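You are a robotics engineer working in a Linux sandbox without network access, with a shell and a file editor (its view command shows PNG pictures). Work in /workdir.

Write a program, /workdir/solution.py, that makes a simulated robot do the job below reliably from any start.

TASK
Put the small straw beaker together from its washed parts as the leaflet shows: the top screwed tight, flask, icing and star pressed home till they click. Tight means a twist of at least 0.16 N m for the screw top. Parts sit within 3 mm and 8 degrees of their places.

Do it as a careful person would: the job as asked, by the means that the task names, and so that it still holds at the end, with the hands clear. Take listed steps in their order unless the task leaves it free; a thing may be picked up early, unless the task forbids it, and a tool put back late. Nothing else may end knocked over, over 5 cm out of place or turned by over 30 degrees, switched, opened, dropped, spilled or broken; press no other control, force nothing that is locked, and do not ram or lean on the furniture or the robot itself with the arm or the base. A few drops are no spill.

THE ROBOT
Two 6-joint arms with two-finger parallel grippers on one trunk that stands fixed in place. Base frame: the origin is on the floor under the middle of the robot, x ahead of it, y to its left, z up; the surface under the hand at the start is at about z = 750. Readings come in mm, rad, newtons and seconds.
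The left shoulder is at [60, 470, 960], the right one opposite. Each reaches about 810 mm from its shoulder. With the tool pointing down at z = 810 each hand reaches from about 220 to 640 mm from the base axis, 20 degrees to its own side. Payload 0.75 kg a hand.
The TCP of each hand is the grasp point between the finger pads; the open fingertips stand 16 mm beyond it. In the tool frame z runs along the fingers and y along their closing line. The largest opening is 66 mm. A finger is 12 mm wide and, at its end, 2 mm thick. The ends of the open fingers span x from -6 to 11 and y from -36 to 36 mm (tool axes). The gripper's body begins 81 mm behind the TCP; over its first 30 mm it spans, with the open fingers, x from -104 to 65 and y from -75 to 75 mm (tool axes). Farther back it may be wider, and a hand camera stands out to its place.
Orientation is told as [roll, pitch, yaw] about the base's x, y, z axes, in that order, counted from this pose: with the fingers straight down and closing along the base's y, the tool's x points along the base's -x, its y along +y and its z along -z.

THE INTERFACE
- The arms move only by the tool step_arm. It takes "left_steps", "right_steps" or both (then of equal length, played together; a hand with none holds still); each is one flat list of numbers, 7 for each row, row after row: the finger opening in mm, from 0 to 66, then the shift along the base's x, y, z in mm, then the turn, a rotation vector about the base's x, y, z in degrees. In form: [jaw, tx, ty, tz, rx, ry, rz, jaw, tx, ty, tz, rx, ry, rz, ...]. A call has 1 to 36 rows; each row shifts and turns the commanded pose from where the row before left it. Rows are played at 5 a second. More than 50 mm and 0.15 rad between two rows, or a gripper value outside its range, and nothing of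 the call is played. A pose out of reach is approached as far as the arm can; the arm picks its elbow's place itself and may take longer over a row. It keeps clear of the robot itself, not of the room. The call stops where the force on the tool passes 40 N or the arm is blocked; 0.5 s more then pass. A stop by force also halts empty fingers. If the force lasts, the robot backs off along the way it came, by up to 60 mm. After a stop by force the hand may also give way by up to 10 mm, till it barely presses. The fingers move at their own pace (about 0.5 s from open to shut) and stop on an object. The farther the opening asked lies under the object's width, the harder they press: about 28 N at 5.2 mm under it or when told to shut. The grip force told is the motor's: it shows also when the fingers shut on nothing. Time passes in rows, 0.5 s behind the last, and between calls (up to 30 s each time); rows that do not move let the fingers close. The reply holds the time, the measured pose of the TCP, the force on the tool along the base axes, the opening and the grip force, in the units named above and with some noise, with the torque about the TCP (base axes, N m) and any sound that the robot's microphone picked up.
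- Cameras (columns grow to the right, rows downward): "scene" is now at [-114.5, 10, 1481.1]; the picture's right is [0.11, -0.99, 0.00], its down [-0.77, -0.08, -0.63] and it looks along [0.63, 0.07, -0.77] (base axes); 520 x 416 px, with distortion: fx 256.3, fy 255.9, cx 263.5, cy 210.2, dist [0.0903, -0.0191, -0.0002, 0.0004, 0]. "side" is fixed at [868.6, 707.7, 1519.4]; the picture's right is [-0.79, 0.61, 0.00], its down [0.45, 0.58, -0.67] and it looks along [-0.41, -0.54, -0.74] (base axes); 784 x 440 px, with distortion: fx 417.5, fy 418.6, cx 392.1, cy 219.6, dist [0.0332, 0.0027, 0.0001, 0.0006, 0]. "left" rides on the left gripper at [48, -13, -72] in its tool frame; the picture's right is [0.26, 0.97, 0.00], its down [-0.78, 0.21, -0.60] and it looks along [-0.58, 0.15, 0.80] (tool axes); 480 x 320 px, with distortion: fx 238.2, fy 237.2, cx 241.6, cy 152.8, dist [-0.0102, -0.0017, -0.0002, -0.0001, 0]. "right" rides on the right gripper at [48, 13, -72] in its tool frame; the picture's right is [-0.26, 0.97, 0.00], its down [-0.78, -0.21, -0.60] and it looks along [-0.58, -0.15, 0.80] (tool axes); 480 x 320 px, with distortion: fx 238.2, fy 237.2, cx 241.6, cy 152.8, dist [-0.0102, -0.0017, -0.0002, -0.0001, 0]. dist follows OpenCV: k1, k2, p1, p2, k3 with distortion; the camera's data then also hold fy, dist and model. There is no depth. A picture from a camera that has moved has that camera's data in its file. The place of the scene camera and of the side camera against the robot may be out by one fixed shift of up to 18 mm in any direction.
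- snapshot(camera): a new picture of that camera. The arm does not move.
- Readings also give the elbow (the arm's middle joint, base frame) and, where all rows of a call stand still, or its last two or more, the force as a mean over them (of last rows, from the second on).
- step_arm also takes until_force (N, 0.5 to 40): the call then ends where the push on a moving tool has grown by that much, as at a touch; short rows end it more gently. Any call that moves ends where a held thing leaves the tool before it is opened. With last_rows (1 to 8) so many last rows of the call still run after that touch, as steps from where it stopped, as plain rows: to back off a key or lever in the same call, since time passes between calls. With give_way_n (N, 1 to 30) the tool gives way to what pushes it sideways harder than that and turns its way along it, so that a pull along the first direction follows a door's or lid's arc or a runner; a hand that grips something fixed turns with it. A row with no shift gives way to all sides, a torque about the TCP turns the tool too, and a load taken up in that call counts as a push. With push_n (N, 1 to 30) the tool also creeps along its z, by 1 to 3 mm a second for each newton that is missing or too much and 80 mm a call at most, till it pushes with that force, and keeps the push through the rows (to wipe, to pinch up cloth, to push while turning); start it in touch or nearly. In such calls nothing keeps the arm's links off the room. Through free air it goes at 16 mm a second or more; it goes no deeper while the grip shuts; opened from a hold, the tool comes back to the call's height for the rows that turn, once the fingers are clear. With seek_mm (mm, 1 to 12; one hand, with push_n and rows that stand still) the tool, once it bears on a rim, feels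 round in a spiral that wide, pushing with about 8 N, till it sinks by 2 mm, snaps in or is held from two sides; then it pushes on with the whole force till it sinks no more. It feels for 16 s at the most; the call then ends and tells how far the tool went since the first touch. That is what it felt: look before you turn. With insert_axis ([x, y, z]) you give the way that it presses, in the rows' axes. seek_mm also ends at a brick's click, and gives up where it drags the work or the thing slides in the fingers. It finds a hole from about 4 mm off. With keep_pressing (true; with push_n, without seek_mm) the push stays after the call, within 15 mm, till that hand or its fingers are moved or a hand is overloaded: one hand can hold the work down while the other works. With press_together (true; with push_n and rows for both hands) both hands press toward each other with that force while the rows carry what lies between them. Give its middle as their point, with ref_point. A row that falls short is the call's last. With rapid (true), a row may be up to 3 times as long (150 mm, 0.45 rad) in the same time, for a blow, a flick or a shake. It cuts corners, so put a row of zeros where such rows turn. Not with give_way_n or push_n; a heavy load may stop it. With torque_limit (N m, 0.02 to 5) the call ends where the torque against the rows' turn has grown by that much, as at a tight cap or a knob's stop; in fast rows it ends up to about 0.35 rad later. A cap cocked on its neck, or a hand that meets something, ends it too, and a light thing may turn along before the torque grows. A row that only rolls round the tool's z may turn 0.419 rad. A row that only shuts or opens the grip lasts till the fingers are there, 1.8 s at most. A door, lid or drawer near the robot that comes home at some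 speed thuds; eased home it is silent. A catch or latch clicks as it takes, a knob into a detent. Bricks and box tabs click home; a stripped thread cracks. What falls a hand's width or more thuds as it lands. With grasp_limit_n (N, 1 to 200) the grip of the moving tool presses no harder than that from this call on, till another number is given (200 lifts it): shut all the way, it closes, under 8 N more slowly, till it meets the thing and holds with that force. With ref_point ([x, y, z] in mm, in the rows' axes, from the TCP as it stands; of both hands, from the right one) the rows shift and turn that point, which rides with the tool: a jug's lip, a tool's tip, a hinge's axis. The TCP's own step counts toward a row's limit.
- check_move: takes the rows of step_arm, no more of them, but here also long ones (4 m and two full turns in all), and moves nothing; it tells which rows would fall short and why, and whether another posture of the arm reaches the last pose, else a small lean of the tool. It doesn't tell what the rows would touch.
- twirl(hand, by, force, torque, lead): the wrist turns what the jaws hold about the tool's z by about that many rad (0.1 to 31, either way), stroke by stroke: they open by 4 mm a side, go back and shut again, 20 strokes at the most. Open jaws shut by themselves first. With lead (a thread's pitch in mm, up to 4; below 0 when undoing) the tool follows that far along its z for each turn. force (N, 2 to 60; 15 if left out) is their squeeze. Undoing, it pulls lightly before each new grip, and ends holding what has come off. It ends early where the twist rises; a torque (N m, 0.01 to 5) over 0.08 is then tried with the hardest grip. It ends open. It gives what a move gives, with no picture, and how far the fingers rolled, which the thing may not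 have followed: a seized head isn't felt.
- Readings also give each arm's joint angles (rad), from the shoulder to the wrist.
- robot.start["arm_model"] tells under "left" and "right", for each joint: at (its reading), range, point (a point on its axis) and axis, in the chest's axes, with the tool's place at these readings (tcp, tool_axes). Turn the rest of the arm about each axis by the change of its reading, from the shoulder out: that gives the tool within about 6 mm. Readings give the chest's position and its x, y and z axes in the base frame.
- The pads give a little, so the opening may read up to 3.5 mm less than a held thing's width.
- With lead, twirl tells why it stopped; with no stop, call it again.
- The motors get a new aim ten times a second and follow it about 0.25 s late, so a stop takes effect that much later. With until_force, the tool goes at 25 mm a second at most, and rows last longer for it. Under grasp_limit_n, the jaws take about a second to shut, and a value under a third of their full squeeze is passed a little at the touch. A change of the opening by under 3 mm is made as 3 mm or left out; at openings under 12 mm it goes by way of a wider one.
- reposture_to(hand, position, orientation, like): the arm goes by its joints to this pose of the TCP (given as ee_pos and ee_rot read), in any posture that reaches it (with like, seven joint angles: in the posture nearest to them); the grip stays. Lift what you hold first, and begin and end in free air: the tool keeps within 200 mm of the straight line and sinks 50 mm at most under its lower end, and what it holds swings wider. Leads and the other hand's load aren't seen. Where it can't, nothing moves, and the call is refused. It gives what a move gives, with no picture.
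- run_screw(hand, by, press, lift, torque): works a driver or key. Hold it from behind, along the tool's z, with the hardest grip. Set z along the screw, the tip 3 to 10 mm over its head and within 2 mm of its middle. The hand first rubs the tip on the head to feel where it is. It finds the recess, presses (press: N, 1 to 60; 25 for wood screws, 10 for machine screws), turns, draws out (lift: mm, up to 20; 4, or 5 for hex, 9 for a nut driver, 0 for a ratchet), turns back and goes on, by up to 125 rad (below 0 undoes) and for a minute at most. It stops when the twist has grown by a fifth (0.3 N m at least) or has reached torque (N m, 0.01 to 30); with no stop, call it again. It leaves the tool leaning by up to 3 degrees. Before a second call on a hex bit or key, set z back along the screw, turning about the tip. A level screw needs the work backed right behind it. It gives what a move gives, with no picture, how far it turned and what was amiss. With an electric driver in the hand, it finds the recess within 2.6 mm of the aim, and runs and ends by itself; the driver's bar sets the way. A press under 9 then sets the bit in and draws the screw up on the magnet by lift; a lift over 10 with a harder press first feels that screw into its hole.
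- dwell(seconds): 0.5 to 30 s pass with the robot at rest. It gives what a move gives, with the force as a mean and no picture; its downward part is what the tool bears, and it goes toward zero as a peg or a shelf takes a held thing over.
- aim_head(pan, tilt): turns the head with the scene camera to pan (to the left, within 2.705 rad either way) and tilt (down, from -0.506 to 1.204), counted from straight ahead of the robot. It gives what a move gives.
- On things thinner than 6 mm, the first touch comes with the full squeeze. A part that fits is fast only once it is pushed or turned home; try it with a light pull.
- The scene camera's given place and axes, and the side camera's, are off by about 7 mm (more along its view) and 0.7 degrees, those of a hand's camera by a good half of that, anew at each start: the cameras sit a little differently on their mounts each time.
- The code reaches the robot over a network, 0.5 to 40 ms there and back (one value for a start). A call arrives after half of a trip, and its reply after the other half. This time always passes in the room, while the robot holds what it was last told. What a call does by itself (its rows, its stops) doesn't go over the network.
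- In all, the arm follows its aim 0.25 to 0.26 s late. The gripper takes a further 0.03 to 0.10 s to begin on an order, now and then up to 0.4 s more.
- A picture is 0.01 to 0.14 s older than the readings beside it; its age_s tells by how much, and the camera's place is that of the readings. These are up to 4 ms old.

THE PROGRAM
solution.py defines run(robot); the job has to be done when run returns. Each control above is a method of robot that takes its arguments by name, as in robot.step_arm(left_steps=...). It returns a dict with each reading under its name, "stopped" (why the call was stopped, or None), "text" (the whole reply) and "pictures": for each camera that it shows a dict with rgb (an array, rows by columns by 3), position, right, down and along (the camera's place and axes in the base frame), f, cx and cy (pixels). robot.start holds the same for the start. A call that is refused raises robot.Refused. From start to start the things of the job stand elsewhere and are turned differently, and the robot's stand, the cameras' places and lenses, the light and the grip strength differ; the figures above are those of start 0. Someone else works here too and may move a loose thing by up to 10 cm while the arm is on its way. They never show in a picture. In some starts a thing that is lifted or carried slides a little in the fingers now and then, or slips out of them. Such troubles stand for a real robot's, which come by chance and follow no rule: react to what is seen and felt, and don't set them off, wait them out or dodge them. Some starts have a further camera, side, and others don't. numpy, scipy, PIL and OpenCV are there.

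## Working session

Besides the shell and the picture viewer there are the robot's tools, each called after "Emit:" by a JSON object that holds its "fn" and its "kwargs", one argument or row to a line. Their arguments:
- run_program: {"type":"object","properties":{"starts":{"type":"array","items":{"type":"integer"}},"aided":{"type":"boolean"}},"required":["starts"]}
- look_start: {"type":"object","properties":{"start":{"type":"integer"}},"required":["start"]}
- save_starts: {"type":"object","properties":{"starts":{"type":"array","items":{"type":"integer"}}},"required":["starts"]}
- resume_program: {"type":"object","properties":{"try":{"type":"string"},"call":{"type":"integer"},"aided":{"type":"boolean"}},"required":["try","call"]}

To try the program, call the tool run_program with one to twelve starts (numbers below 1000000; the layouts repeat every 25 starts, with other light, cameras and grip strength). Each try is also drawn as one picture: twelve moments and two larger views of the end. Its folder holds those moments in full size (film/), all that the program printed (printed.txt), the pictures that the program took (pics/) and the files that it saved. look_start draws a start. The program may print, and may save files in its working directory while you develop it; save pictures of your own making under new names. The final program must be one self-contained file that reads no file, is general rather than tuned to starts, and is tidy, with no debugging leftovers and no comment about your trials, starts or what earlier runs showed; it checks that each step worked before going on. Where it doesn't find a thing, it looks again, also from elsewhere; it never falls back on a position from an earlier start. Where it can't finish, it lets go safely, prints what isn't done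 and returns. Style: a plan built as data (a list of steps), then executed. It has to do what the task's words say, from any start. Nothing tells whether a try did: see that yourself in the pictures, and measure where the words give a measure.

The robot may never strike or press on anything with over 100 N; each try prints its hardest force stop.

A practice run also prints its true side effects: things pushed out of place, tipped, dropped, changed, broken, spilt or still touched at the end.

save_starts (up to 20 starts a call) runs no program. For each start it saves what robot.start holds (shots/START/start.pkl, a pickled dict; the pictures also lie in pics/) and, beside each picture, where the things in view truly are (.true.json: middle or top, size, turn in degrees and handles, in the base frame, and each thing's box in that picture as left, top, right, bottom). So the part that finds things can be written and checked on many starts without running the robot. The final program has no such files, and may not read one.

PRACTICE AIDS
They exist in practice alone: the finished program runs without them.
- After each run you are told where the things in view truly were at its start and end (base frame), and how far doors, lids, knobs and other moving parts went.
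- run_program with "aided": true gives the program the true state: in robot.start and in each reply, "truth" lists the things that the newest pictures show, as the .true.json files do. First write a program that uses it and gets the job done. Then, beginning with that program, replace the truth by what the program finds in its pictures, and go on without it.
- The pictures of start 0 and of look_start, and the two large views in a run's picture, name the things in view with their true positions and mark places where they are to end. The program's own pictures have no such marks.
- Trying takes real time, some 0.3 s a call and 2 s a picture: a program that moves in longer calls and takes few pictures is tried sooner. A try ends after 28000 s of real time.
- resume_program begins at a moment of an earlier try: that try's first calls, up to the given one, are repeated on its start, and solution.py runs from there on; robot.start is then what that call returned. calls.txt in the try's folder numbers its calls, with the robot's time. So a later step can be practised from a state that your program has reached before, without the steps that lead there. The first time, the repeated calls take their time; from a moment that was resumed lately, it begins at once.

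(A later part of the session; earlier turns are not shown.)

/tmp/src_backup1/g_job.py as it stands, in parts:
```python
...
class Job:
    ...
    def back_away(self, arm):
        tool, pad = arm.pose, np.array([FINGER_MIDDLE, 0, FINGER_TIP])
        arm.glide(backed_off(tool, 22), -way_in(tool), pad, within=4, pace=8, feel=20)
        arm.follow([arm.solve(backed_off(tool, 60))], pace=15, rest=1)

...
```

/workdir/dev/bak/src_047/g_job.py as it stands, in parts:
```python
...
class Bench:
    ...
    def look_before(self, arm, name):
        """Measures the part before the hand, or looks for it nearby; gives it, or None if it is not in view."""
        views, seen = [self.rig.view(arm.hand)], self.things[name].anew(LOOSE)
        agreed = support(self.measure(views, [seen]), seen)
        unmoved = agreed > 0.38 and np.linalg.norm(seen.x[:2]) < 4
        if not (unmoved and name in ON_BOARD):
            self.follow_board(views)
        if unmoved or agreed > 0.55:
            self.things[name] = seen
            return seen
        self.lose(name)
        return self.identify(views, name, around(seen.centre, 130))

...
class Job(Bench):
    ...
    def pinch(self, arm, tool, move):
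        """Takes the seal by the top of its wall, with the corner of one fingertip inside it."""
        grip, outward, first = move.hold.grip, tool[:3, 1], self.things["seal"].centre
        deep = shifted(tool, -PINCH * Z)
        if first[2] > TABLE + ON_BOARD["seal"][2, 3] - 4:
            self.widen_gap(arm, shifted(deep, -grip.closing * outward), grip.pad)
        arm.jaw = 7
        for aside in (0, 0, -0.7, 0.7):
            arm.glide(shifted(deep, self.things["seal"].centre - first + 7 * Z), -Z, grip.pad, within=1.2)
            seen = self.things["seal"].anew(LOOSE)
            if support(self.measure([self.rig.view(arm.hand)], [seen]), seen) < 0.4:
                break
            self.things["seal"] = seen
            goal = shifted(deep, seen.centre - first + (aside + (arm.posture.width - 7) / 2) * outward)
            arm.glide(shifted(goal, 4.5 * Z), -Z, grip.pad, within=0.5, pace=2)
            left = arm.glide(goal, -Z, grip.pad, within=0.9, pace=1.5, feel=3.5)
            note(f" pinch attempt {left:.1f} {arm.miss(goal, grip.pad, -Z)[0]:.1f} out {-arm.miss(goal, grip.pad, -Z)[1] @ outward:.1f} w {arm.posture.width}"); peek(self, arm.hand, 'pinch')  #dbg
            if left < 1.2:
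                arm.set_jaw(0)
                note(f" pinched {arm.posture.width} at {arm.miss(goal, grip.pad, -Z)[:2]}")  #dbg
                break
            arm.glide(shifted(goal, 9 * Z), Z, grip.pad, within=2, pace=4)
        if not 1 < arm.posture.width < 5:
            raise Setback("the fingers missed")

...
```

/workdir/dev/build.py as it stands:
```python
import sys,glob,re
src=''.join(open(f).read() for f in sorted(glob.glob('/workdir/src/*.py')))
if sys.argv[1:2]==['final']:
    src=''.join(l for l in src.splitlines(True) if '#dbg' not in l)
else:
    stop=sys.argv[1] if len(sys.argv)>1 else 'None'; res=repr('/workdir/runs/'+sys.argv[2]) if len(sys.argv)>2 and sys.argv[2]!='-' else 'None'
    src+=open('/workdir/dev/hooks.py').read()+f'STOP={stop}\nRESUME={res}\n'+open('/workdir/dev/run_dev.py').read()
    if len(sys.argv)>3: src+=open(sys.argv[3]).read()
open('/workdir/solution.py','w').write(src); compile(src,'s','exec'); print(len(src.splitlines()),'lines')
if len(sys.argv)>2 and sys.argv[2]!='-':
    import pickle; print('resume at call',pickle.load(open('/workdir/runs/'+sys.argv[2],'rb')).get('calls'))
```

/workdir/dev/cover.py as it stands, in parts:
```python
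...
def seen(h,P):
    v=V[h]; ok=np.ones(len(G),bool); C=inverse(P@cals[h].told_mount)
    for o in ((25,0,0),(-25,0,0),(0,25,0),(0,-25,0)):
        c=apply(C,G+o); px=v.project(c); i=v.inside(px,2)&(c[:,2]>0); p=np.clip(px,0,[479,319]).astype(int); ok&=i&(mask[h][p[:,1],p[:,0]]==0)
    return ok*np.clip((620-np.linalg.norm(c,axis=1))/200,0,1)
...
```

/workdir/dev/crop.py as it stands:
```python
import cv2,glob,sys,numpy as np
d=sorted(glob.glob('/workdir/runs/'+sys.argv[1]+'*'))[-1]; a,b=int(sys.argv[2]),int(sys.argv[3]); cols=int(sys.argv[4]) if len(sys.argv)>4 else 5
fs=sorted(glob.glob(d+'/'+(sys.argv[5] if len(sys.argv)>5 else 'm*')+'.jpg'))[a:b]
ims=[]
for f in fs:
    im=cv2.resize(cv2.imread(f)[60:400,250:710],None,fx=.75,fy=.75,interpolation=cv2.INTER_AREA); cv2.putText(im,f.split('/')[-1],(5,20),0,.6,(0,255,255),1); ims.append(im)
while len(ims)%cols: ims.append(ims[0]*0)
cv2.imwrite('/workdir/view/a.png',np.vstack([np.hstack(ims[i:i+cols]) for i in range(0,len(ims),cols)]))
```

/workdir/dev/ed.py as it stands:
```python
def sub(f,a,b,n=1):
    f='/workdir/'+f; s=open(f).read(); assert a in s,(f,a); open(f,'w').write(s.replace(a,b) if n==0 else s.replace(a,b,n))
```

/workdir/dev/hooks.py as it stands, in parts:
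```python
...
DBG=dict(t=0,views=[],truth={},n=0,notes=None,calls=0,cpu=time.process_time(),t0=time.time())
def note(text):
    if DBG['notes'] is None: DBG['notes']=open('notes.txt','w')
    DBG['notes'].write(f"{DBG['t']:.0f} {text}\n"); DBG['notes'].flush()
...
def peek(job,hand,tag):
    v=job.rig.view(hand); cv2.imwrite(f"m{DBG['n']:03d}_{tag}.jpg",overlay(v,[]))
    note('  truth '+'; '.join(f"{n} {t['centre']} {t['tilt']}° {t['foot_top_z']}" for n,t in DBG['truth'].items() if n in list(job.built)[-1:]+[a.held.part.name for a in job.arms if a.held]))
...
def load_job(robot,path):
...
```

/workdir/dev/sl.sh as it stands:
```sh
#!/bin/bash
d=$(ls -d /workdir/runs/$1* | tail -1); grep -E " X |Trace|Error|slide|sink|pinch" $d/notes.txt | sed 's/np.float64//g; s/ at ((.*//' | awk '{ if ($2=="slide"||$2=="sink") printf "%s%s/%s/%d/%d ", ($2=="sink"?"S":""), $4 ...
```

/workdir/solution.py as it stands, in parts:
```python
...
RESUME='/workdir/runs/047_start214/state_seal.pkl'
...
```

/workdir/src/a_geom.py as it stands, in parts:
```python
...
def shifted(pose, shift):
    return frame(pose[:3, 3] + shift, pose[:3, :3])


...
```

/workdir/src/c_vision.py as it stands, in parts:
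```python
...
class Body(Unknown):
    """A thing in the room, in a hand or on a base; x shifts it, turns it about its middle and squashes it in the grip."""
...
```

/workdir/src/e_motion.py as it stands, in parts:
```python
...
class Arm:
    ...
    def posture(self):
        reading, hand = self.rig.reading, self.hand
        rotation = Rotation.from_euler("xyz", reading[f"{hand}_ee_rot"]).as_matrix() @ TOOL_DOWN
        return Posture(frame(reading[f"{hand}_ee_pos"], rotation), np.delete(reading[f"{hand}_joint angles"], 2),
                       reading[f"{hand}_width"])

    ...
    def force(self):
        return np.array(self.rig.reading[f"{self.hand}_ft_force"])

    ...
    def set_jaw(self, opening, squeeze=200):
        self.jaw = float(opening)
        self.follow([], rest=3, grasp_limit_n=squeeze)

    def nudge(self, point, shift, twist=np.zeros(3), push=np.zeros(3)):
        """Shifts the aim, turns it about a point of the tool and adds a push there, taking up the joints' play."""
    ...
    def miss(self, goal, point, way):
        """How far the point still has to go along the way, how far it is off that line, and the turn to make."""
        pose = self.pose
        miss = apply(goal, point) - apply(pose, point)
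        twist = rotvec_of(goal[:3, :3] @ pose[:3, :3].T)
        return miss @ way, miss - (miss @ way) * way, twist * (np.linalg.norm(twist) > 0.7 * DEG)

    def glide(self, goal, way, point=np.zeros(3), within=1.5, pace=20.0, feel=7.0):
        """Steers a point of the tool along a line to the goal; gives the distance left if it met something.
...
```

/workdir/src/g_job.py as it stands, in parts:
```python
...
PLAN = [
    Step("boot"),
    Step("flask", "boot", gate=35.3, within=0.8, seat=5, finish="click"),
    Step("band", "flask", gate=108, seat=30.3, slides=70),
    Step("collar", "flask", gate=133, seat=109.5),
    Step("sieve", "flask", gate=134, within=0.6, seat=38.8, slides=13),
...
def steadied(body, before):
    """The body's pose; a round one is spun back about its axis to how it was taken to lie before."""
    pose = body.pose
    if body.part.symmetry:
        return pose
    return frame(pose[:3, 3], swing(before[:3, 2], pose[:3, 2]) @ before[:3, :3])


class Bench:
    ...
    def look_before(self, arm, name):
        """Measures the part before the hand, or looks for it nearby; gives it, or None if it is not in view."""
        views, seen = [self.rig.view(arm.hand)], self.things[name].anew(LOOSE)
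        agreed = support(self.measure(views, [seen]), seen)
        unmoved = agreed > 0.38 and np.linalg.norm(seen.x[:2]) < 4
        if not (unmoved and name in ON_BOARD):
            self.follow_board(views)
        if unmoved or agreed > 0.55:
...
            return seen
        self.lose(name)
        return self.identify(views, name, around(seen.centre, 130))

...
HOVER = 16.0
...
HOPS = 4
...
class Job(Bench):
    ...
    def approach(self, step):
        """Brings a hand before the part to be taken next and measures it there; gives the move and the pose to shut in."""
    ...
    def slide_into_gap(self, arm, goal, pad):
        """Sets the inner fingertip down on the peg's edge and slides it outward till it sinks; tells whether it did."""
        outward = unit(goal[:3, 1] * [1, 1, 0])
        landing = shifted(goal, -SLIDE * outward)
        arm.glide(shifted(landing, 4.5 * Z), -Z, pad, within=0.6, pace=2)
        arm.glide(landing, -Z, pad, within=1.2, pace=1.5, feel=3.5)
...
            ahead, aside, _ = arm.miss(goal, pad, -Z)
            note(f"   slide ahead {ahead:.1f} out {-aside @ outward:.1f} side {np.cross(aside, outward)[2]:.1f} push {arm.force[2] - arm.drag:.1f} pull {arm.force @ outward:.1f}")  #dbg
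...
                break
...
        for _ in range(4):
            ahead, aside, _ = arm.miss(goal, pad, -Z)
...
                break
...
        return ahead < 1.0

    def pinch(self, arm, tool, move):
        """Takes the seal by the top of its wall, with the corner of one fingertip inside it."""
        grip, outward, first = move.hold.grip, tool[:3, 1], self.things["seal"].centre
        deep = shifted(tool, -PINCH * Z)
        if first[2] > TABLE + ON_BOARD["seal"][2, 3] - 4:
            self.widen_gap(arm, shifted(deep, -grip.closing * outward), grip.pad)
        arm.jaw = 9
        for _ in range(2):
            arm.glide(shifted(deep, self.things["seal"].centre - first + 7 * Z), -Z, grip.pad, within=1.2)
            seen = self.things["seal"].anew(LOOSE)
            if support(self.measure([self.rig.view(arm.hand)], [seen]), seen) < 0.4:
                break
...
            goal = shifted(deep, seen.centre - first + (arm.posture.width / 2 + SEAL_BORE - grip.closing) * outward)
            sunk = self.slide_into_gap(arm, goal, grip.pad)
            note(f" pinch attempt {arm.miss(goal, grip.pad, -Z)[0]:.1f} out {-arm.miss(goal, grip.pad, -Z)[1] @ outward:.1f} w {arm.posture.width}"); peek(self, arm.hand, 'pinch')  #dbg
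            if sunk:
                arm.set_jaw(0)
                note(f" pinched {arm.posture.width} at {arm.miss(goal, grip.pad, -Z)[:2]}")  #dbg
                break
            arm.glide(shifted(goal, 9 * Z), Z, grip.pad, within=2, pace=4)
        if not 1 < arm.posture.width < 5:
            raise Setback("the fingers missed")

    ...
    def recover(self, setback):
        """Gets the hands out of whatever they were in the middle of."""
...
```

```bash
cd /workdir; grep -E " X |Trace|Error|met at|slide|pinch" runs/050_start214/notes.txt | cut -c1-110 | sed 's/np.float64//g'; python dev/crop.py 050 0 24 6 'm*_[psu]*[hnpt]'
```

```text
563    met at 2.5 push 8.1 free 1.5
563    slide ahead 2.5 out -2.7 side -0.1 push 4.2 pull -1.5
564    slide ahead 2.6 out -2.6 side -0.1 push 1.8 pull -1.1
565    slide ahead 2.6 out -2.5 side -0.1 push 0.8 pull -1.3
565    slide ahead 2.5 out -2.6 side -0.1 push 2.2 pull -2.3
566    slide ahead 2.5 out -2.5 side -0.1 push 1.0 pull -3.6
567    slide ahead 2.5 out -2.5 side -0.1 push 2.0 pull -3.4
568    slide ahead 2.5 out -2.5 side -0.1 push 2.6 pull -3.1
568    slide ahead 2.5 out -2.5 side -0.1 push 2.8 pull -2.5
569    slide ahead 2.5 out -2.6 side -0.1 push 3.9 pull -1.5
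570    slide ahead 2.5 out -2.5 side -0.2 push 2.9 pull -4.0
570    slide ahead 2.5 out -2.4 side -0.1 push 3.8 pull -2.4
571    slide ahead 2.5 out -2.5 side -0.1 push 3.0 pull -3.2
572    slide ahead 2.5 out -2.4 side -0.1 push 3.2 pull -3.5
573    slide ahead 2.5 out -2.4 side -0.0 push 3.9 pull -2.7
573  pinch attempt 2.5 out -2.4 w 8.9
594    met at 2.1 push 6.1 free 1.5
594    slide ahead 2.3 out -2.6 side 0.5 push 0.3 pull 2.2
594    slide ahead 2.7 out -3.3 side -0.4 push -1.0 pull -1.1
595    slide ahead 2.2 out -2.7 side -0.3 push 4.1 pull -2.1
596    slide ahead 2.2 out -2.8 side -0.1 push 1.2 pull -0.5
596    slide ahead 2.2 out -2.8 side -0.1 push -0.3 pull -2.0
597    slide ahead 2.2 out -2.9 side -0.1 push 0.3 pull -2.1
598    slide ahead 2.1 out -2.9 side -0.1 push 1.7 pull -2.2
599    slide ahead 2.2 out -2.9 side -0.1 push 1.2 pull -2.9
599    slide ahead 2.2 out -2.9 side -0.1 push 1.8 pull -3.1
600    slide ahead 2.2 out -2.9 side -0.1 push 2.7 pull -2.8
601    slide ahead 2.1 out -2.9 side -0.2 push 5.2 pull -1.5
602    slide ahead 2.1 out -2.9 side -0.2 push 4.1 pull -1.8
602    slide ahead 2.2 out -2.8 side -0.2 push 2.5 pull -2.8
603    slide ahead 2.1 out -2.8 side -0.1 push 3.2 pull -3.3
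604  pinch attempt 2.1 out -2.7 w 8.9
610 X the fingers missed
651    met at 2.3 push 5.0 free 0.0
651    slide ahead 2.3 out -2.1 side -0.5 push 2.2 pull -3.1
652    slide ahead 2.3 out -2.0 side -0.5 push 2.2 pull -2.4
652    slide ahead 2.3 out -2.1 side -0.5 push 1.7 pull -1.3
653    slide ahead 2.3 out -2.0 side -0.5 push 2.2 pull -2.3
654    slide ahead 2.4 out -1.9 side -0.5 push 1.8 pull -2.8
655    slide ahead 2.3 out -2.0 side -0.5 push 2.4 pull -2.8
656    slide ahead 2.3 out -2.0 side -0.4 push 3.9 pull -3.9
656    slide ahead 2.3 out -2.0 side -0.5 push 2.6 pull -3.4
657    slide ahead 2.3 out -1.9 side -0.5 push 3.5 pull -3.4
658    slide ahead 2.2 out -1.9 side -0.4 push 4.2 pull -4.0
658    slide ahead 2.2 out -1.7 side -0.4 push 2.8 pull -5.1
659    slide ahead 2.2 out -1.7 side -0.5 push 3.2 pull -5.0
660    slide ahead 2.2 out -1.8 side -0.4 push 4.3 pull -3.1
661    slide ahead 2.2 out -1.5 side -0.3 push 3.7 pull -4.3
661  pinch attempt 1.8 out -0.6 w 8.9
680    met at 1.7 push 8.9 free -0.1
680    slide ahead 1.7 out -3.1 side -0.2 push 5.4 pull -1.5
680    slide ahead 1.8 out -3.0 side -0.1 push 1.2 pull -2.5
681    slide ahead 1.8 out -2.8 side -0.1 push 1.6 pull -3.1
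682    slide ahead 1.8 out -2.7 side -0.1 push 1.1 pull -4.2
682    slide ahead 1.9 out -2.5 side 0.1 push 0.4 pull -3.9
683    slide ahead 1.8 out -2.5 side 0.2 push 2.3 pull -3.4
684    slide ahead 1.8 out -2.5 side 0.2 push 2.8 pull -2.5
685    slide ahead 1.8 out -2.4 side 0.2 push 2.6 pull -3.3
685    slide ahead 1.9 out -2.4 side 0.2 push 2.3 pull -3.9
686    slide ahead 1.9 out -2.2 side 0.2 push 2.7 pull -5.4
687    slide ahead 1.9 out -2.2 side 0.2 push 2.8 pull -3.2
688    slide ahead 1.8 out -2.2 side 0.2 push 4.6 pull -2.6
688    slide ahead 1.8 out -2.2 side 0.3 push 4.6 pull -4.2
689    slide ahead 1.8 out -2.1 side 0.2 push 3.9 pull -5.0
690  pinch attempt 1.8 out -1.7 w 8.9
696 X the fingers missed
747    met at 1.8 push 6.9 free -0.9
747    slide ahead 2.0 out -1.4 side -0.5 push 1.0 pull -1.4
748    slide ahead 2.0 out -1.2 side -0.1 push 1.5 pull -1.0
748    slide ahead 2.0 out -1.3 side -0.1 push 1.2 pull -1.7
749    slide ahead 2.0 out -1.1 side -0.4 push 0.5 pull -0.7
750    slide ahead 1.9 out -0.7 side -0.6 push 2.3 pull -3.3
750    slide ahead 1.9 out -0.7 side -0.6 push 2.5 pull -3.3
751    slide ahead 1.9 out -0.7 side -0.6 push 2.6 pull -1.9
752    slide ahead 1.9 out -0.7 side -0.6 push 4.9 pull -2.5
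753    slide ahead 1.9 out -0.7 side -0.5 push 3.8 pull -3.1
753    slide ahead 1.8 out -0.6 side -0.6 push 3.4 pull -4.0
754    slide ahead 1.8 out -0.6 side -0.6 push 3.2 pull -2.8
755    slide ahead 1.8 out -0.6 side -0.6 push 1.9 pull -3.8
756    slide ahead 1.8 out -0.6 side -0.6 push 4.0 pull -3.0
756    slide ahead 1.8 out -0.5 side -0.5 push 3.2 pull -4.1
757  pinch attempt -0.4 out 2.4 w 10.2
778    met at 1.9 push 5.2 free -0.2
778    slide ahead 1.9 out -2.7 side -0.5 push 2.3 pull -1.8
779    slide ahead 2.0 out -2.6 side -0.4 push 2.0 pull -0.1
780    slide ahead 2.0 out -2.6 side -0.4 push 1.3 pull -2.2
780    slide ahead 1.9 out -2.6 side -0.4 push 1.8 pull -1.9
781    slide ahead 1.9 out -2.6 side -0.4 push 2.1 pull -2.9
782    slide ahead 1.9 out -2.7 side -0.4 push 4.5 pull -2.1
782    slide ahead 1.9 out -2.5 side -0.4 push 2.9 pull -2.9
783    slide ahead 1.9 out -2.5 side -0.4 push 1.8 pull -4.5
784    slide ahead 1.9 out -2.4 side -0.3 push 1.9 pull -3.6
784    slide ahead 1.9 out -2.3 side -0.3 push 2.7 pull -4.4
785    slide ahead 1.9 out -2.3 side -0.3 push 1.6 pull -3.5
786    slide ahead 1.8 out -2.4 side -0.3 push 3.5 pull -3.6
787    slide ahead 1.9 out -2.4 side -0.3 push 3.1 pull -4.1
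787    slide ahead 1.9 out -2.4 side -0.4 push 3.8 pull -4.8
788  pinch attempt 1.9 out -2.3 w 9.9
798 X the fingers missed
835    met at 1.9 push 5.2 free 0.8
835    slide ahead 1.9 out -2.1 side -0.8 push 3.0 pull 0.9
836    slide ahead 1.9 out -2.0 side -0.9 push 3.7 pull 0.5
837    slide ahead 2.0 out -2.1 side -0.9 push 4.4 pull 0.7
838    slide ahead 1.9 out -2.2 side -1.2 push 5.6 pull -0.9
838    slide ahead 1.9 out -2.3 side -1.1 push 3.3 pull 0.6
839    slide ahead 2.0 out -2.2 side -1.2 push 1.8 pull -0.5
840    slide ahead 1.9 out -2.3 side -1.3 push 3.8 pull -1.4
840    slide ahead 1.9 out -2.3 side -1.2 push 4.3 pull -2.3
841    slide ahead 1.9 out -2.3 side -1.2 push 3.1 pull -1.9
842    slide ahead 1.9 out -2.2 side -1.2 push 3.1 pull -1.5
843    slide ahead 1.9 out -2.2 side -1.3 push 3.7 pull -2.0
843    slide ahead 1.9 out -2.2 side -1.3 push 4.4 pull -0.8
844    slide ahead 2.0 out -2.0 side -1.2 push 2.3 pull -3.6
845    slide ahead 1.9 out -2.1 side -1.3 push 3.0 pull -2.6
846  pinch attempt 2.0 out -1.9 w 8.9
860    met at 2.1 push 3.4 free -0.3
860    slide ahead 2.2 out -1.2 side 0.5 push -0.7 pull 1.6
861    slide ahead 2.2 out -2.9 side -0.6 push 2.1 pull -1.0
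862    slide ahead 2.2 out -2.9 side -0.5 push 0.9 pull -1.3
862    slide ahead 2.1 out -2.8 side -0.5 push 2.2 pull -2.4
863    slide ahead 2.2 out -2.7 side -0.4 push 0.9 pull -1.5
864    slide ahead 2.2 out -2.7 side -0.4 push 1.5 pull -1.7
865    slide ahead 2.2 out -2.8 side -0.4 push 0.9 pull -1.5
865    slide ahead 2.2 out -2.7 side -0.4 push 3.9 pull -2.1
866    slide ahead 2.2 out -2.7 side -0.4 push 4.8 pull -2.6
867    slide ahead 2.2 out -2.7 side -0.3 push 2.8 pull -3.6
868    slide ahead 2.2 out -2.7 side -0.3 push 2.2 pull -2.9
868    slide ahead 2.2 out -2.7 side -0.4 push 3.9 pull -2.6
869    slide ahead 2.1 out -2.8 side -0.4 push 3.5 pull -3.2
870    slide ahead 2.1 out -2.6 side -0.3 push 4.4 pull -2.5
870  pinch attempt 2.1 out -2.6 w 8.6
875 X the fingers missed
896    met at 0.9 push 2.8 free -0.7
911    met at 2.3 push 4.8 free 0.7
911    slide ahead 2.4 out -0.1 side -0.8 push 0.7 pull 1.3
912    slide ahead 2.3 out -0.9 side -1.2 push 3.8 pull -1.5
913    slide ahead 2.3 out -0.9 side -1.2 push 3.1 pull -0.7
914    slide ahead 2.3 out -0.9 side -1.3 push 3.7 pull -1.5
914    slide ahead 2.3 out -0.9 side -1.3 push 2.4 pull -1.9
915    slide ahead 2.3 out -0.9 side -1.3 push 2.2 pull -1.4
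916    slide ahead 2.3 out -0.9 side -1.2 push 2.8 pull -3.0
916    slide ahead 2.2 out -0.9 side -1.2 push 4.8 pull -1.4
917    slide ahead 2.3 out -0.9 side -1.3 push 2.6 pull -2.4
918    slide ahead 2.3 out -0.9 side -1.3 push 3.5 pull -2.8
919    slide ahead 2.3 out -0.9 side -1.3 push 3.7 pull -2.6
919    slide ahead 2.3 out -0.9 side -1.2 push 4.0 pull -4.0
920    slide ahead 2.3 out -0.8 side -1.3 push 3.7 pull -1.6
921    slide ahead 2.3 out -0.5 side -1.2 push 2.9 pull -4.6
922  pinch attempt 2.3 out -0.5 w 9.2
942    met at 2.1 push 2.4 free -1.3
942    slide ahead 2.1 out -2.0 side 0.0 push 4.2 pull -0.4
942    slide ahead 2.1 out -2.1 side 0.0 push 3.4 pull -2.5
943    slide ahead 2.6 out -1.1 side -0.3 push 0.2 pull -1.8
944    slide ahead 2.4 out -0.7 side -0.2 push 2.7 pull -3.9
945    slide ahead 2.4 out -0.8 side -0.1 push 3.7 pull -3.2
945    slide ahead 2.4 out -0.7 side -0.2 push 3.5 pull -3.5
946    slide ahead 2.4 out -0.8 side -0.2 push 3.8 pull -2.9
947    slide ahead 2.4 out -0.8 side -0.2 push 4.8 pull -3.2
947    slide ahead 2.4 out -0.7 side -0.2 push 3.1 pull -2.9
948    slide ahead 2.4 out -0.8 side -0.2 push 3.6 pull -3.3
949    slide ahead 2.4 out -0.8 side -0.2 push 4.6 pull -3.2
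950    slide ahead 2.4 out -0.7 side -0.2 push 3.9 pull -2.9
950    slide ahead 2.4 out -0.7 side -0.2 push 3.3 pull -4.4
951    slide ahead 0.8 out 1.9 side 1.5 push 1.4 pull -2.8
951  pinch attempt 0.8 out 1.9 w 8.9
952  pinched 2.6 at ((0.8079500739844434), array([1.76015339, 1.97208731, 0.        ]))
952 X shut w 2.6 truth [378.0, -66.0, 775.0] 2 board [442.0, -148.0, 791.0]
957 X up w 2.6 truth [379.0, -65.0, 790.0] 2 board [440.0, -149.0, 791.0]
969    met at 1.5 push 2.2 free -1.2
978 X back w 8.9 truth [383.0, -67.0, 777.0] 7 board [440.0, -149.0, 791.0]
998    met at 2.0 push 9.2 free 2.0
999    met at 10.8 push 10.4 free 2.0
1006    met at 3.8 push 3.7 free 0.2
1022    met at 1.4 push 4.5 free 0.9
1022    slide ahead 1.4 out -2.8 side -0.6 push 2.5 pull -1.3
1023    slide ahead 1.4 out -2.7 side -0.5 push 1.0 pull -0.7
1024    slide ahead 1.3 out -2.8 side -0.5 push 3.5 pull -2.3
1024    slide ahead 1.3 out -2.8 side -0.5 push 2.7 pull -2.1
1025    slide ahead 1.3 out -2.6 side -0.6 push 1.6 pull -3.9
1026    slide ahead 1.3 out -2.7 side -0.6 push 2.9 pull -3.1
1027    slide ahead 1.3 out -2.5 side -0.5 push 2.3 pull -4.0
1027    slide ahead 1.2 out -2.1 side -0.4 push 2.5 pull -5.5
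1028    slide ahead 1.2 out -1.8 side -0.3 push 1.5 pull -5.2
1029    slide ahead 1.2 out -1.1 side 0.2 push 2.0 pull -5.7
1030    slide ahead 1.3 out -1.0 side 0.3 push 0.5 pull -4.3
1030    slide ahead 1.2 out -1.0 side 0.3 push 4.1 pull -5.1
1031    slide ahead 1.1 out -0.9 side 0.3 push 3.7 pull -4.5
1032    slide ahead 1.1 out -1.0 side 0.2 push 4.0 pull -5.4
1032  pinch attempt 1.1 out -0.8 w 9.2
1054    met at 0.8 push 6.1 free 1.2
1054    slide ahead 0.9 out -3.0 side 0.3 push -0.1 pull 2.6
1054    slide ahead 0.7 out -3.7 side 0.3 push 5.4 pull -0.8
1054  pinch attempt 0.7 out -3.7 w 8.6
1056  pinched 0.0 at ((1.7627969471237748), array([-2.26874738, -1.04120478,  0.        ]))
1056 X the fingers missed
1098    met at 2.0 push 3.7 free -1.4
1098    slide ahead 2.1 out -1.9 side -0.0 push 2.4 pull -1.9
1099    slide ahead 2.1 out -2.0 side 0.0 push 2.5 pull -1.6
1100    slide ahead 2.1 out -2.0 side 0.1 push 2.6 pull -0.6
1100    slide ahead 2.1 out -1.9 side 0.1 push 1.0 pull -2.5
1101    slide ahead 2.1 out -2.0 side 0.1 push 4.5 pull -2.2
1102    slide ahead 2.1 out -2.0 side 0.1 push 4.6 pull -2.9
1102    slide ahead 2.1 out -1.8 side 0.0 push 3.6 pull -4.5
1103    slide ahead 2.0 out -1.7 side 0.1 push 4.1 pull -4.9
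1104    slide ahead 2.0 out -1.7 side 0.1 push 4.7 pull -4.7
1104    slide ahead 2.0 out -1.7 side 0.1 push 3.0 pull -4.0
1105    slide ahead 1.8 out -1.4 side 0.2 push 3.8 pull -6.0
1106    slide ahead 1.8 out -1.2 side 0.4 push 5.1 pull -4.8
1107    slide ahead 1.8 out -1.2 side 0.4 push 3.2 pull -5.0
1108    slide ahead 2.1 out -0.7 side 0.4 push 4.7 pull -4.9
1108  pinch attempt 2.1 out -0.2 w 8.9
1128    met at 2.0 push 5.7 free 1.4
1128    slide ahead 2.1 out -2.8 side -0.0 push 0.9 pull -1.1
1129    slide ahead 2.1 out -2.7 side 0.0 push 1.1 pull -1.4
1129    slide ahead 2.1 out -2.7 side 0.1 push 0.0 pull -1.0
1130    slide ahead 2.1 out -2.8 side -0.0 push 0.3 pull -1.6
1131    slide ahead 2.1 out -2.8 side -0.0 push 0.8 pull -1.7
1132    slide ahead 2.1 out -2.8 side -0.0 push 1.8 pull -2.5
1132    slide ahead 2.1 out -2.8 side -0.0 push 1.4 pull -1.9
1133    slide ahead 2.1 out -2.7 side -0.1 push 2.1 pull -3.4
1134    slide ahead 2.1 out -2.5 side -0.1 push 0.8 pull -3.7
1134    slide ahead 2.1 out -2.5 side -0.1 push 2.6 pull -3.6
1135    slide ahead 2.0 out -2.4 side 0.0 push 2.1 pull -5.7
1136    slide ahead 2.0 out -2.3 side -0.0 push 1.6 pull -3.8
1137    slide ahead 2.0 out -2.4 side -0.0 push 2.2 pull -4.3
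1137    slide ahead 2.3 out -2.2 side 0.1 push 2.1 pull -5.7
1138  pinch attempt 2.3 out -1.9 w 8.9
1145 X the fingers missed
```

View /workdir/view/a.png

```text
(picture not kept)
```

```bash
cd /workdir/dev && cat > e1.py <<'EOF'
from ed import sub
G='src/g_job.py'
sub(G,'''        for _ in range(14):
            ahead, aside, _ = arm.miss(goal, pad, -Z)
''','''        for pulls in range(16):
            ahead, aside, _ = arm.miss(goal, pad, -Z)
''')
sub(G,'''            if ahead < 0.7 or aside @ outward < -1.5:
                break
            arm.nudge(pad, 0.6 * outward - 0.5 * Z * (arm.force[2] < arm.drag + 4))
        return ahead < 1.0
''','''            if ahead < 0.7 or aside @ outward < -0.8:
                break
            arm.nudge(pad, 1.2 * outward - 0.5 * Z * (arm.force[2] < arm.drag + 1.5))
        arm.nudge(pad, -0.5 * pulls * outward)
        for _ in range(4):
            ahead, aside, _ = arm.miss(goal, pad, -Z)
            note(f"   sink ahead {ahead:.1f} out {-aside @ outward:.1f} side {np.cross(aside, outward)[2]:.1f} push {arm.force[2] - arm.drag:.1f} pull {arm.force @ outward:.1f}")  #dbg
            if ahead < 0.3:
                break
            arm.nudge(pad, -0.8 * Z)
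        return ahead < 1.0
''')
sub(G,"PINCH, SLIDE, SEAL_BORE = 4.7, 2.2, 16.9","PINCH, SLIDE, SEAL_BORE = 4.7, 1.0, 16.9")
sub(G,'''            self.things["seal"] = seen
            goal =''','''            self.things["seal"] = Body(seen.part, steadied(seen, seen.home))
            goal =''')
sub(G,'''            self.things[name] = seen
            return seen
''','''            self.things[name] = Body(seen.part, steadied(seen, seen.home))
            return seen
''')
EOF
python e1.py; cd ..; python dev/build.py None 047_start214/state_seal.pkl dev/x_seal.py; cat > dev/sl.sh <<'EOF'
#!/bin/bash
d=$(ls -d /workdir/runs/$1* | tail -1); grep -E " X |Trace|Error|slide|sink|pinch" $d/notes.txt | sed 's/np.float64//g; s/ at ((.*//' | awk '{ if ($2=="slide"||$2=="sink") printf "%s%s/%s/%d/%d ", ($2=="sink"?"S":""), $4,$6,$10,$12; else print "\n"$0 }' | grep -v '^$' | cut -c1-330
EOF
chmod +x dev/sl.sh
```

```text
2469 lines
resume at call 439
```

Emit:
{"fn": "resume_program", "kwargs": {
  "try": "047_start214",
  "call": 439,
  "aided": true
}}

```text
start 214: the program ran to its end; ended at 645 s after 158 calls; force stops 0; side effects: none; picture: runs/051_start214/film.png
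truly, at the start (base frame, mm): striped boot middle [370.0, 108.0, 767.0], turned -149.0 degrees; grip band middle [483.0, 200.0, 766.0], turned 21.0 degrees; handle collar middle [327.0, -213.0, 782.0], turned -43.0 degrees; fruit sieve middle [522.0, 105.0, 801.0], turned -6.0 degrees; seal ring middle [395.0, -59.0, 774.0], turned -79.0 degrees; straw middle [513.0, -230.0, 828.0], turned -79.0 degrees; carrying loop middle [412.0, -151.0, 774.0], turned -79.0 degrees; small flask middle [599.0, 264.0, 776.0], turned 120.0 degrees; screw top middle [361.0, 372.0, 770.0], turned -23.0 degrees; icing dome middle [356.0, 497.0, 759.0], turned -162.0 degrees; small star cap middle [512.0, -181.0, 765.0], turned -148.0 degrees; drying board middle [452.0, -145.0, 791.0], turned -79.0 degrees
truly, at the end (base frame, mm): striped boot middle [294.0, 30.0, 767.0], turned -127.0 degrees; grip band middle [295.0, 29.0, 801.0], turned 12.0 degrees; handle collar middle [294.0, 29.0, 837.0], turned -1.0 degrees; fruit sieve middle [294.0, 30.0, 845.0], turned -28.0 degrees; seal ring middle [401.0, -58.0, 772.0], turned -67.0 degrees; straw middle [512.0, -229.0, 828.0], turned -78.0 degrees; carrying loop middle [409.0, -152.0, 774.0], turned -78.0 degrees; small flask middle [294.0, 30.0, 822.0], turned -105.0 degrees; screw top middle [361.0, 372.0, 770.0], turned -23.0 degrees; icing dome middle [356.0, 497.0, 759.0], turned -162.0 degrees; small star cap middle [510.0, -180.0, 765.0], turned -146.0 degrees; drying board middle [448.0, -145.0, 791.0], turned -78.0 degrees
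```

```bash
cd /workdir; dev/sl.sh 051
```

```text
2.4/-1.1/0/0 2.2/-1.1/0/0 2.1/-1.1/1/-1 2.2/0.0/1/-3 2.2/0.4/0/-3 0.2/2.8/0/-3 S-0.6/2.7/1/2 
564  pinch attempt -0.6 out 2.7 w 8.6
566  pinched 2.6
566 X shut w 2.6 truth [391.0, -58.0, 775.0] 1 board [450.0, -144.0, 791.0]
569 X up w 2.6 truth [393.0, -57.0, 789.0] 1 board [450.0, -144.0, 791.0]
590 X back w 8.9 truth [397.0, -59.0, 777.0] 7 board [450.0, -144.0, 791.0]
0.4/-1.5/-1/-3 S0.2/-1.4/-2/-1 
626  pinch attempt 0.2 out -1.4 w 9.2
627  pinched 2.0
627 X shut w 2.0 truth [399.0, -57.0, 779.0] 1 board [450.0, -144.0, 791.0]
631 X up w 2.0 truth [399.0, -56.0, 793.0] 2 board [450.0, -144.0, 791.0]
645 X back w 7.9 truth [401.0, -58.0, 772.0] 35 board [448.0, -145.0, 791.0]
```

```bash
cd /workdir && sed -i 's/aside @ outward < -0.8:/aside @ outward < -2:/' src/g_job.py && cat > dev/x_seal.py <<'EOF'

def run(robot):
  try:
    job=load_job(robot,RESUME); step=PLAN[5]
    def st(tag,arm):
        peek(job,arm.hand,tag); t=DBG['truth']['seal']; note(f"X {tag} w {arm.posture.width} truth {t['centre']} {t['tilt']} board {DBG['truth']['board']['centre']}")
    for k in range(7):
        try:
            if job.setback: job.recover(job.setback); job.setback=None
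            move,tool=job.approach(step); arm=move.arm; pad=move.hold.grip.pad
            job.pinch(arm,tool,move); at=arm.pose; st('shut',arm)
            arm.set_jaw(5.5); arm.glide(shifted(at,8*Z),Z,pad,within=3,pace=3); arm.back_away(); st('back',arm)
        except Setback as e: note(f'X {e}'); job.setback=e
        if DBG['truth']['seal']['centre'][2]<770: break
  except Exception: note(traceback.format_exc()); print(traceback.format_exc()[-400:])
EOF
python dev/build.py None 047_start214/state_seal.pkl dev/x_seal.py
```

```text
2465 lines
resume at call 439
```

Emit:
{"fn": "resume_program", "kwargs": {
  "try": "047_start214",
  "call": 439,
  "aided": true
}}

```text
start 214: the program ran to its end; ended at 883 s after 480 calls; force stops 0; side effects: none; picture: runs/052_start214/film.png
truly, at the start (base frame, mm): striped boot middle [370.0, 108.0, 767.0], turned -149.0 degrees; grip band middle [483.0, 200.0, 766.0], turned 21.0 degrees; handle collar middle [327.0, -213.0, 782.0], turned -43.0 degrees; fruit sieve middle [522.0, 105.0, 801.0], turned -6.0 degrees; seal ring middle [395.0, -59.0, 774.0], turned -79.0 degrees; straw middle [513.0, -230.0, 828.0], turned -79.0 degrees; carrying loop middle [412.0, -151.0, 774.0], turned -79.0 degrees; small flask middle [599.0, 264.0, 776.0], turned 120.0 degrees; screw top middle [361.0, 372.0, 770.0], turned -23.0 degrees; icing dome middle [356.0, 497.0, 759.0], turned -162.0 degrees; small star cap middle [512.0, -181.0, 765.0], turned -148.0 degrees; drying board middle [452.0, -145.0, 791.0], turned -79.0 degrees
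truly, at the end (base frame, mm): striped boot middle [294.0, 30.0, 767.0], turned -127.0 degrees; grip band middle [295.0, 29.0, 801.0], turned 12.0 degrees; handle collar middle [294.0, 29.0, 837.0], turned -1.0 degrees; fruit sieve middle [294.0, 30.0, 845.0], turned -28.0 degrees; seal ring middle [377.0, -70.0, 774.0], turned -72.0 degrees; straw middle [511.0, -231.0, 828.0], turned -75.0 degrees; carrying loop middle [405.0, -160.0, 774.0], turned -73.0 degrees; small flask middle [294.0, 30.0, 822.0], turned -105.0 degrees; screw top middle [361.0, 372.0, 770.0], turned -23.0 degrees; icing dome middle [356.0, 497.0, 759.0], turned -162.0 degrees; small star cap middle [505.0, -181.0, 765.0], turned -143.0 degrees; drying board middle [442.0, -151.0, 791.0], turned -75.0 degrees
```

```bash
cd /workdir; dev/sl.sh 052
```

```text
2.1/-0.5/1/0 2.2/-1.7/3/-2 2.3/-1.6/0/-3 2.2/-0.5/0/-3 0.4/2.2/0/-2 S0.1/2.1/2/1 
565  pinch attempt 0.1 out 2.1 w 8.6
567  pinched 2.3
567 X shut w 2.3 truth [391.0, -58.0, 775.0] 1 board [450.0, -144.0, 791.0]
579 X back w 5.0 truth [392.0, -59.0, 774.0] 0 board [451.0, -144.0, 791.0]
1.9/-2.6/3/-1 1.9/-2.4/0/-3 1.9/-2.4/0/-3 2.0/-2.3/0/-3 2.0/-1.8/1/-3 2.1/-1.4/1/-4 1.9/-0.1/1/-3 1.9/-0.2/1/-4 0.5/2.5/0/-4 S-0.8/2.0/4/3 
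620  pinch attempt -0.8 out 2.0 w 8.9
622  pinched 2.6
622 X shut w 2.6 truth [390.0, -58.0, 775.0] 2 board [449.0, -144.0, 791.0]
633 X back w 5.3 truth [389.0, -60.0, 774.0] 0 board [449.0, -145.0, 791.0]
1.8/-0.7/1/0 1.8/-0.7/-1/-2 1.8/-0.6/0/-2 1.8/-0.6/-1/-3 1.7/-0.3/0/-2 2.0/0.5/0/-3 0.8/2.6/-1/-2 S-0.1/2.8/0/1 
666  pinch attempt -0.1 out 2.8 w 8.9
667  pinched 2.0
667 X shut w 2.0 truth [386.0, -62.0, 775.0] 0 board [446.0, -146.0, 791.0]
678 X back w 5.6 truth [384.0, -63.0, 774.0] 0 board [446.0, -147.0, 791.0]
2.2/-1.7/2/-1 2.2/-1.6/1/-3 2.2/-1.2/0/-2 1.3/2.0/0/-2 1.0/2.1/0/-3 S0.7/2.0/2/0 S-0.7/2.1/2/2 
721  pinch attempt -0.7 out 2.1 w 8.6
722  pinched 2.0
722 X shut w 2.0 truth [382.0, -63.0, 775.0] 1 board [444.0, -146.0, 791.0]
732 X back w 5.9 truth [383.0, -63.0, 774.0] 0 board [446.0, -147.0, 791.0]
2.0/-1.5/1/-2 2.0/-1.2/0/-3 1.9/-0.9/1/-3 2.3/0.2/0/-4 2.3/0.4/0/-4 2.3/0.5/1/-4 0.7/3.0/0/-4 S-0.9/2.6/3/3 
768  pinch attempt -0.9 out 2.6 w 7.9
769  pinched 3.0
769 X shut w 3.0 truth [382.0, -64.0, 775.0] 1 board [444.0, -147.0, 791.0]
780 X back w 5.9 truth [375.0, -70.0, 774.0] 0 board [441.0, -150.0, 791.0]
-1.1/-0.0/1/6 S-1.2/-0.1/0/5 
817  pinch attempt -1.2 out -0.1 w 7.6
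818  pinched 2.0
818 X shut w 2.0 truth [378.0, -69.0, 776.0] 7 board [442.0, -150.0, 791.0]
830 X back w 5.9 truth [379.0, -69.0, 774.0] 0 board [443.0, -151.0, 791.0]
2.1/-2.8/2/1 2.1/-2.7/1/-1 2.1/-2.6/1/-2 2.1/-2.4/0/-3 2.1/-2.4/-1/-5 2.4/-1.4/0/-4 2.4/-0.6/0/-5 2.4/0.4/1/-4 1.0/3.1/-1/-4 S-0.8/2.4/2/3 
870  pinch attempt -0.8 out 2.4 w 8.2
871  pinched 3.0
871 X shut w 3.0 truth [377.0, -70.0, 775.0] 1 board [442.0, -151.0, 791.0]
883 X back w 5.9 truth [377.0, -70.0, 774.0] 0 board [442.0, -151.0, 791.0]
```

```bash
cd /workdir; ls; ls runs | tail -20; wc -l src/*.py; cat dev/k.sh
```

```text
dev
pics
runs
shots
solution.py
src
start0
view
043_start148
044_start148
045_start148
046_start206
046_start209
046_start210
046_start211
047_start210
047_start212
047_start213
047_start214
047_start215
047_start216
047_start217
047_start219
048_start214
049_start214
050_start214
051_start214
052_start214
   190 src/a_geom.py
   170 src/b_parts.py
   336 src/c_vision.py
   239 src/d_find.py
   357 src/e_motion.py
   129 src/f_grasp.py
   943 src/g_job.py
  2364 total
#!/bin/bash
# usage: k.sh run-pattern [from] [to]   key lines
d=$(ls -d /workdir/runs/${1:-0}* | tail -1); echo $d; grep -E "^[0-9]+ (pick|SETBACK|misfit|screw|square|twirled|== [a-z]+ |Trace| [a-z]+ attempt| shut| pinched|  >> (heard|stopped))" $d/notes.txt | awk -v t=${2:-0} -v u=${3:-99999} '$1>=t && $1<=u' | sed 's/np.float64//g; s/array//g; s/  */ /g; s/ direct True//; s/ tool z.*//; s/ force [0-9.]* at.*//; s/ at ((.*//; s/ w [0-9.]* ((.*//; s/stopped in row.*hand): //; s/; the commanded.*//; s/ cpu [0-9]*//' | sed -E 's/([0-9]\.[0-9][0-9])[0-9]+/\1/g; s/^[0-9]+ (shut|pinched|misfit|>>|[a-z]+ attempt|twirled|square)/\1/' | cut -c1-110 | awk '{ if ($2=="==" || $2=="SETBACK") printf "\n%s", $0; else printf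 " | %s", $0 } END {print ""}'
```

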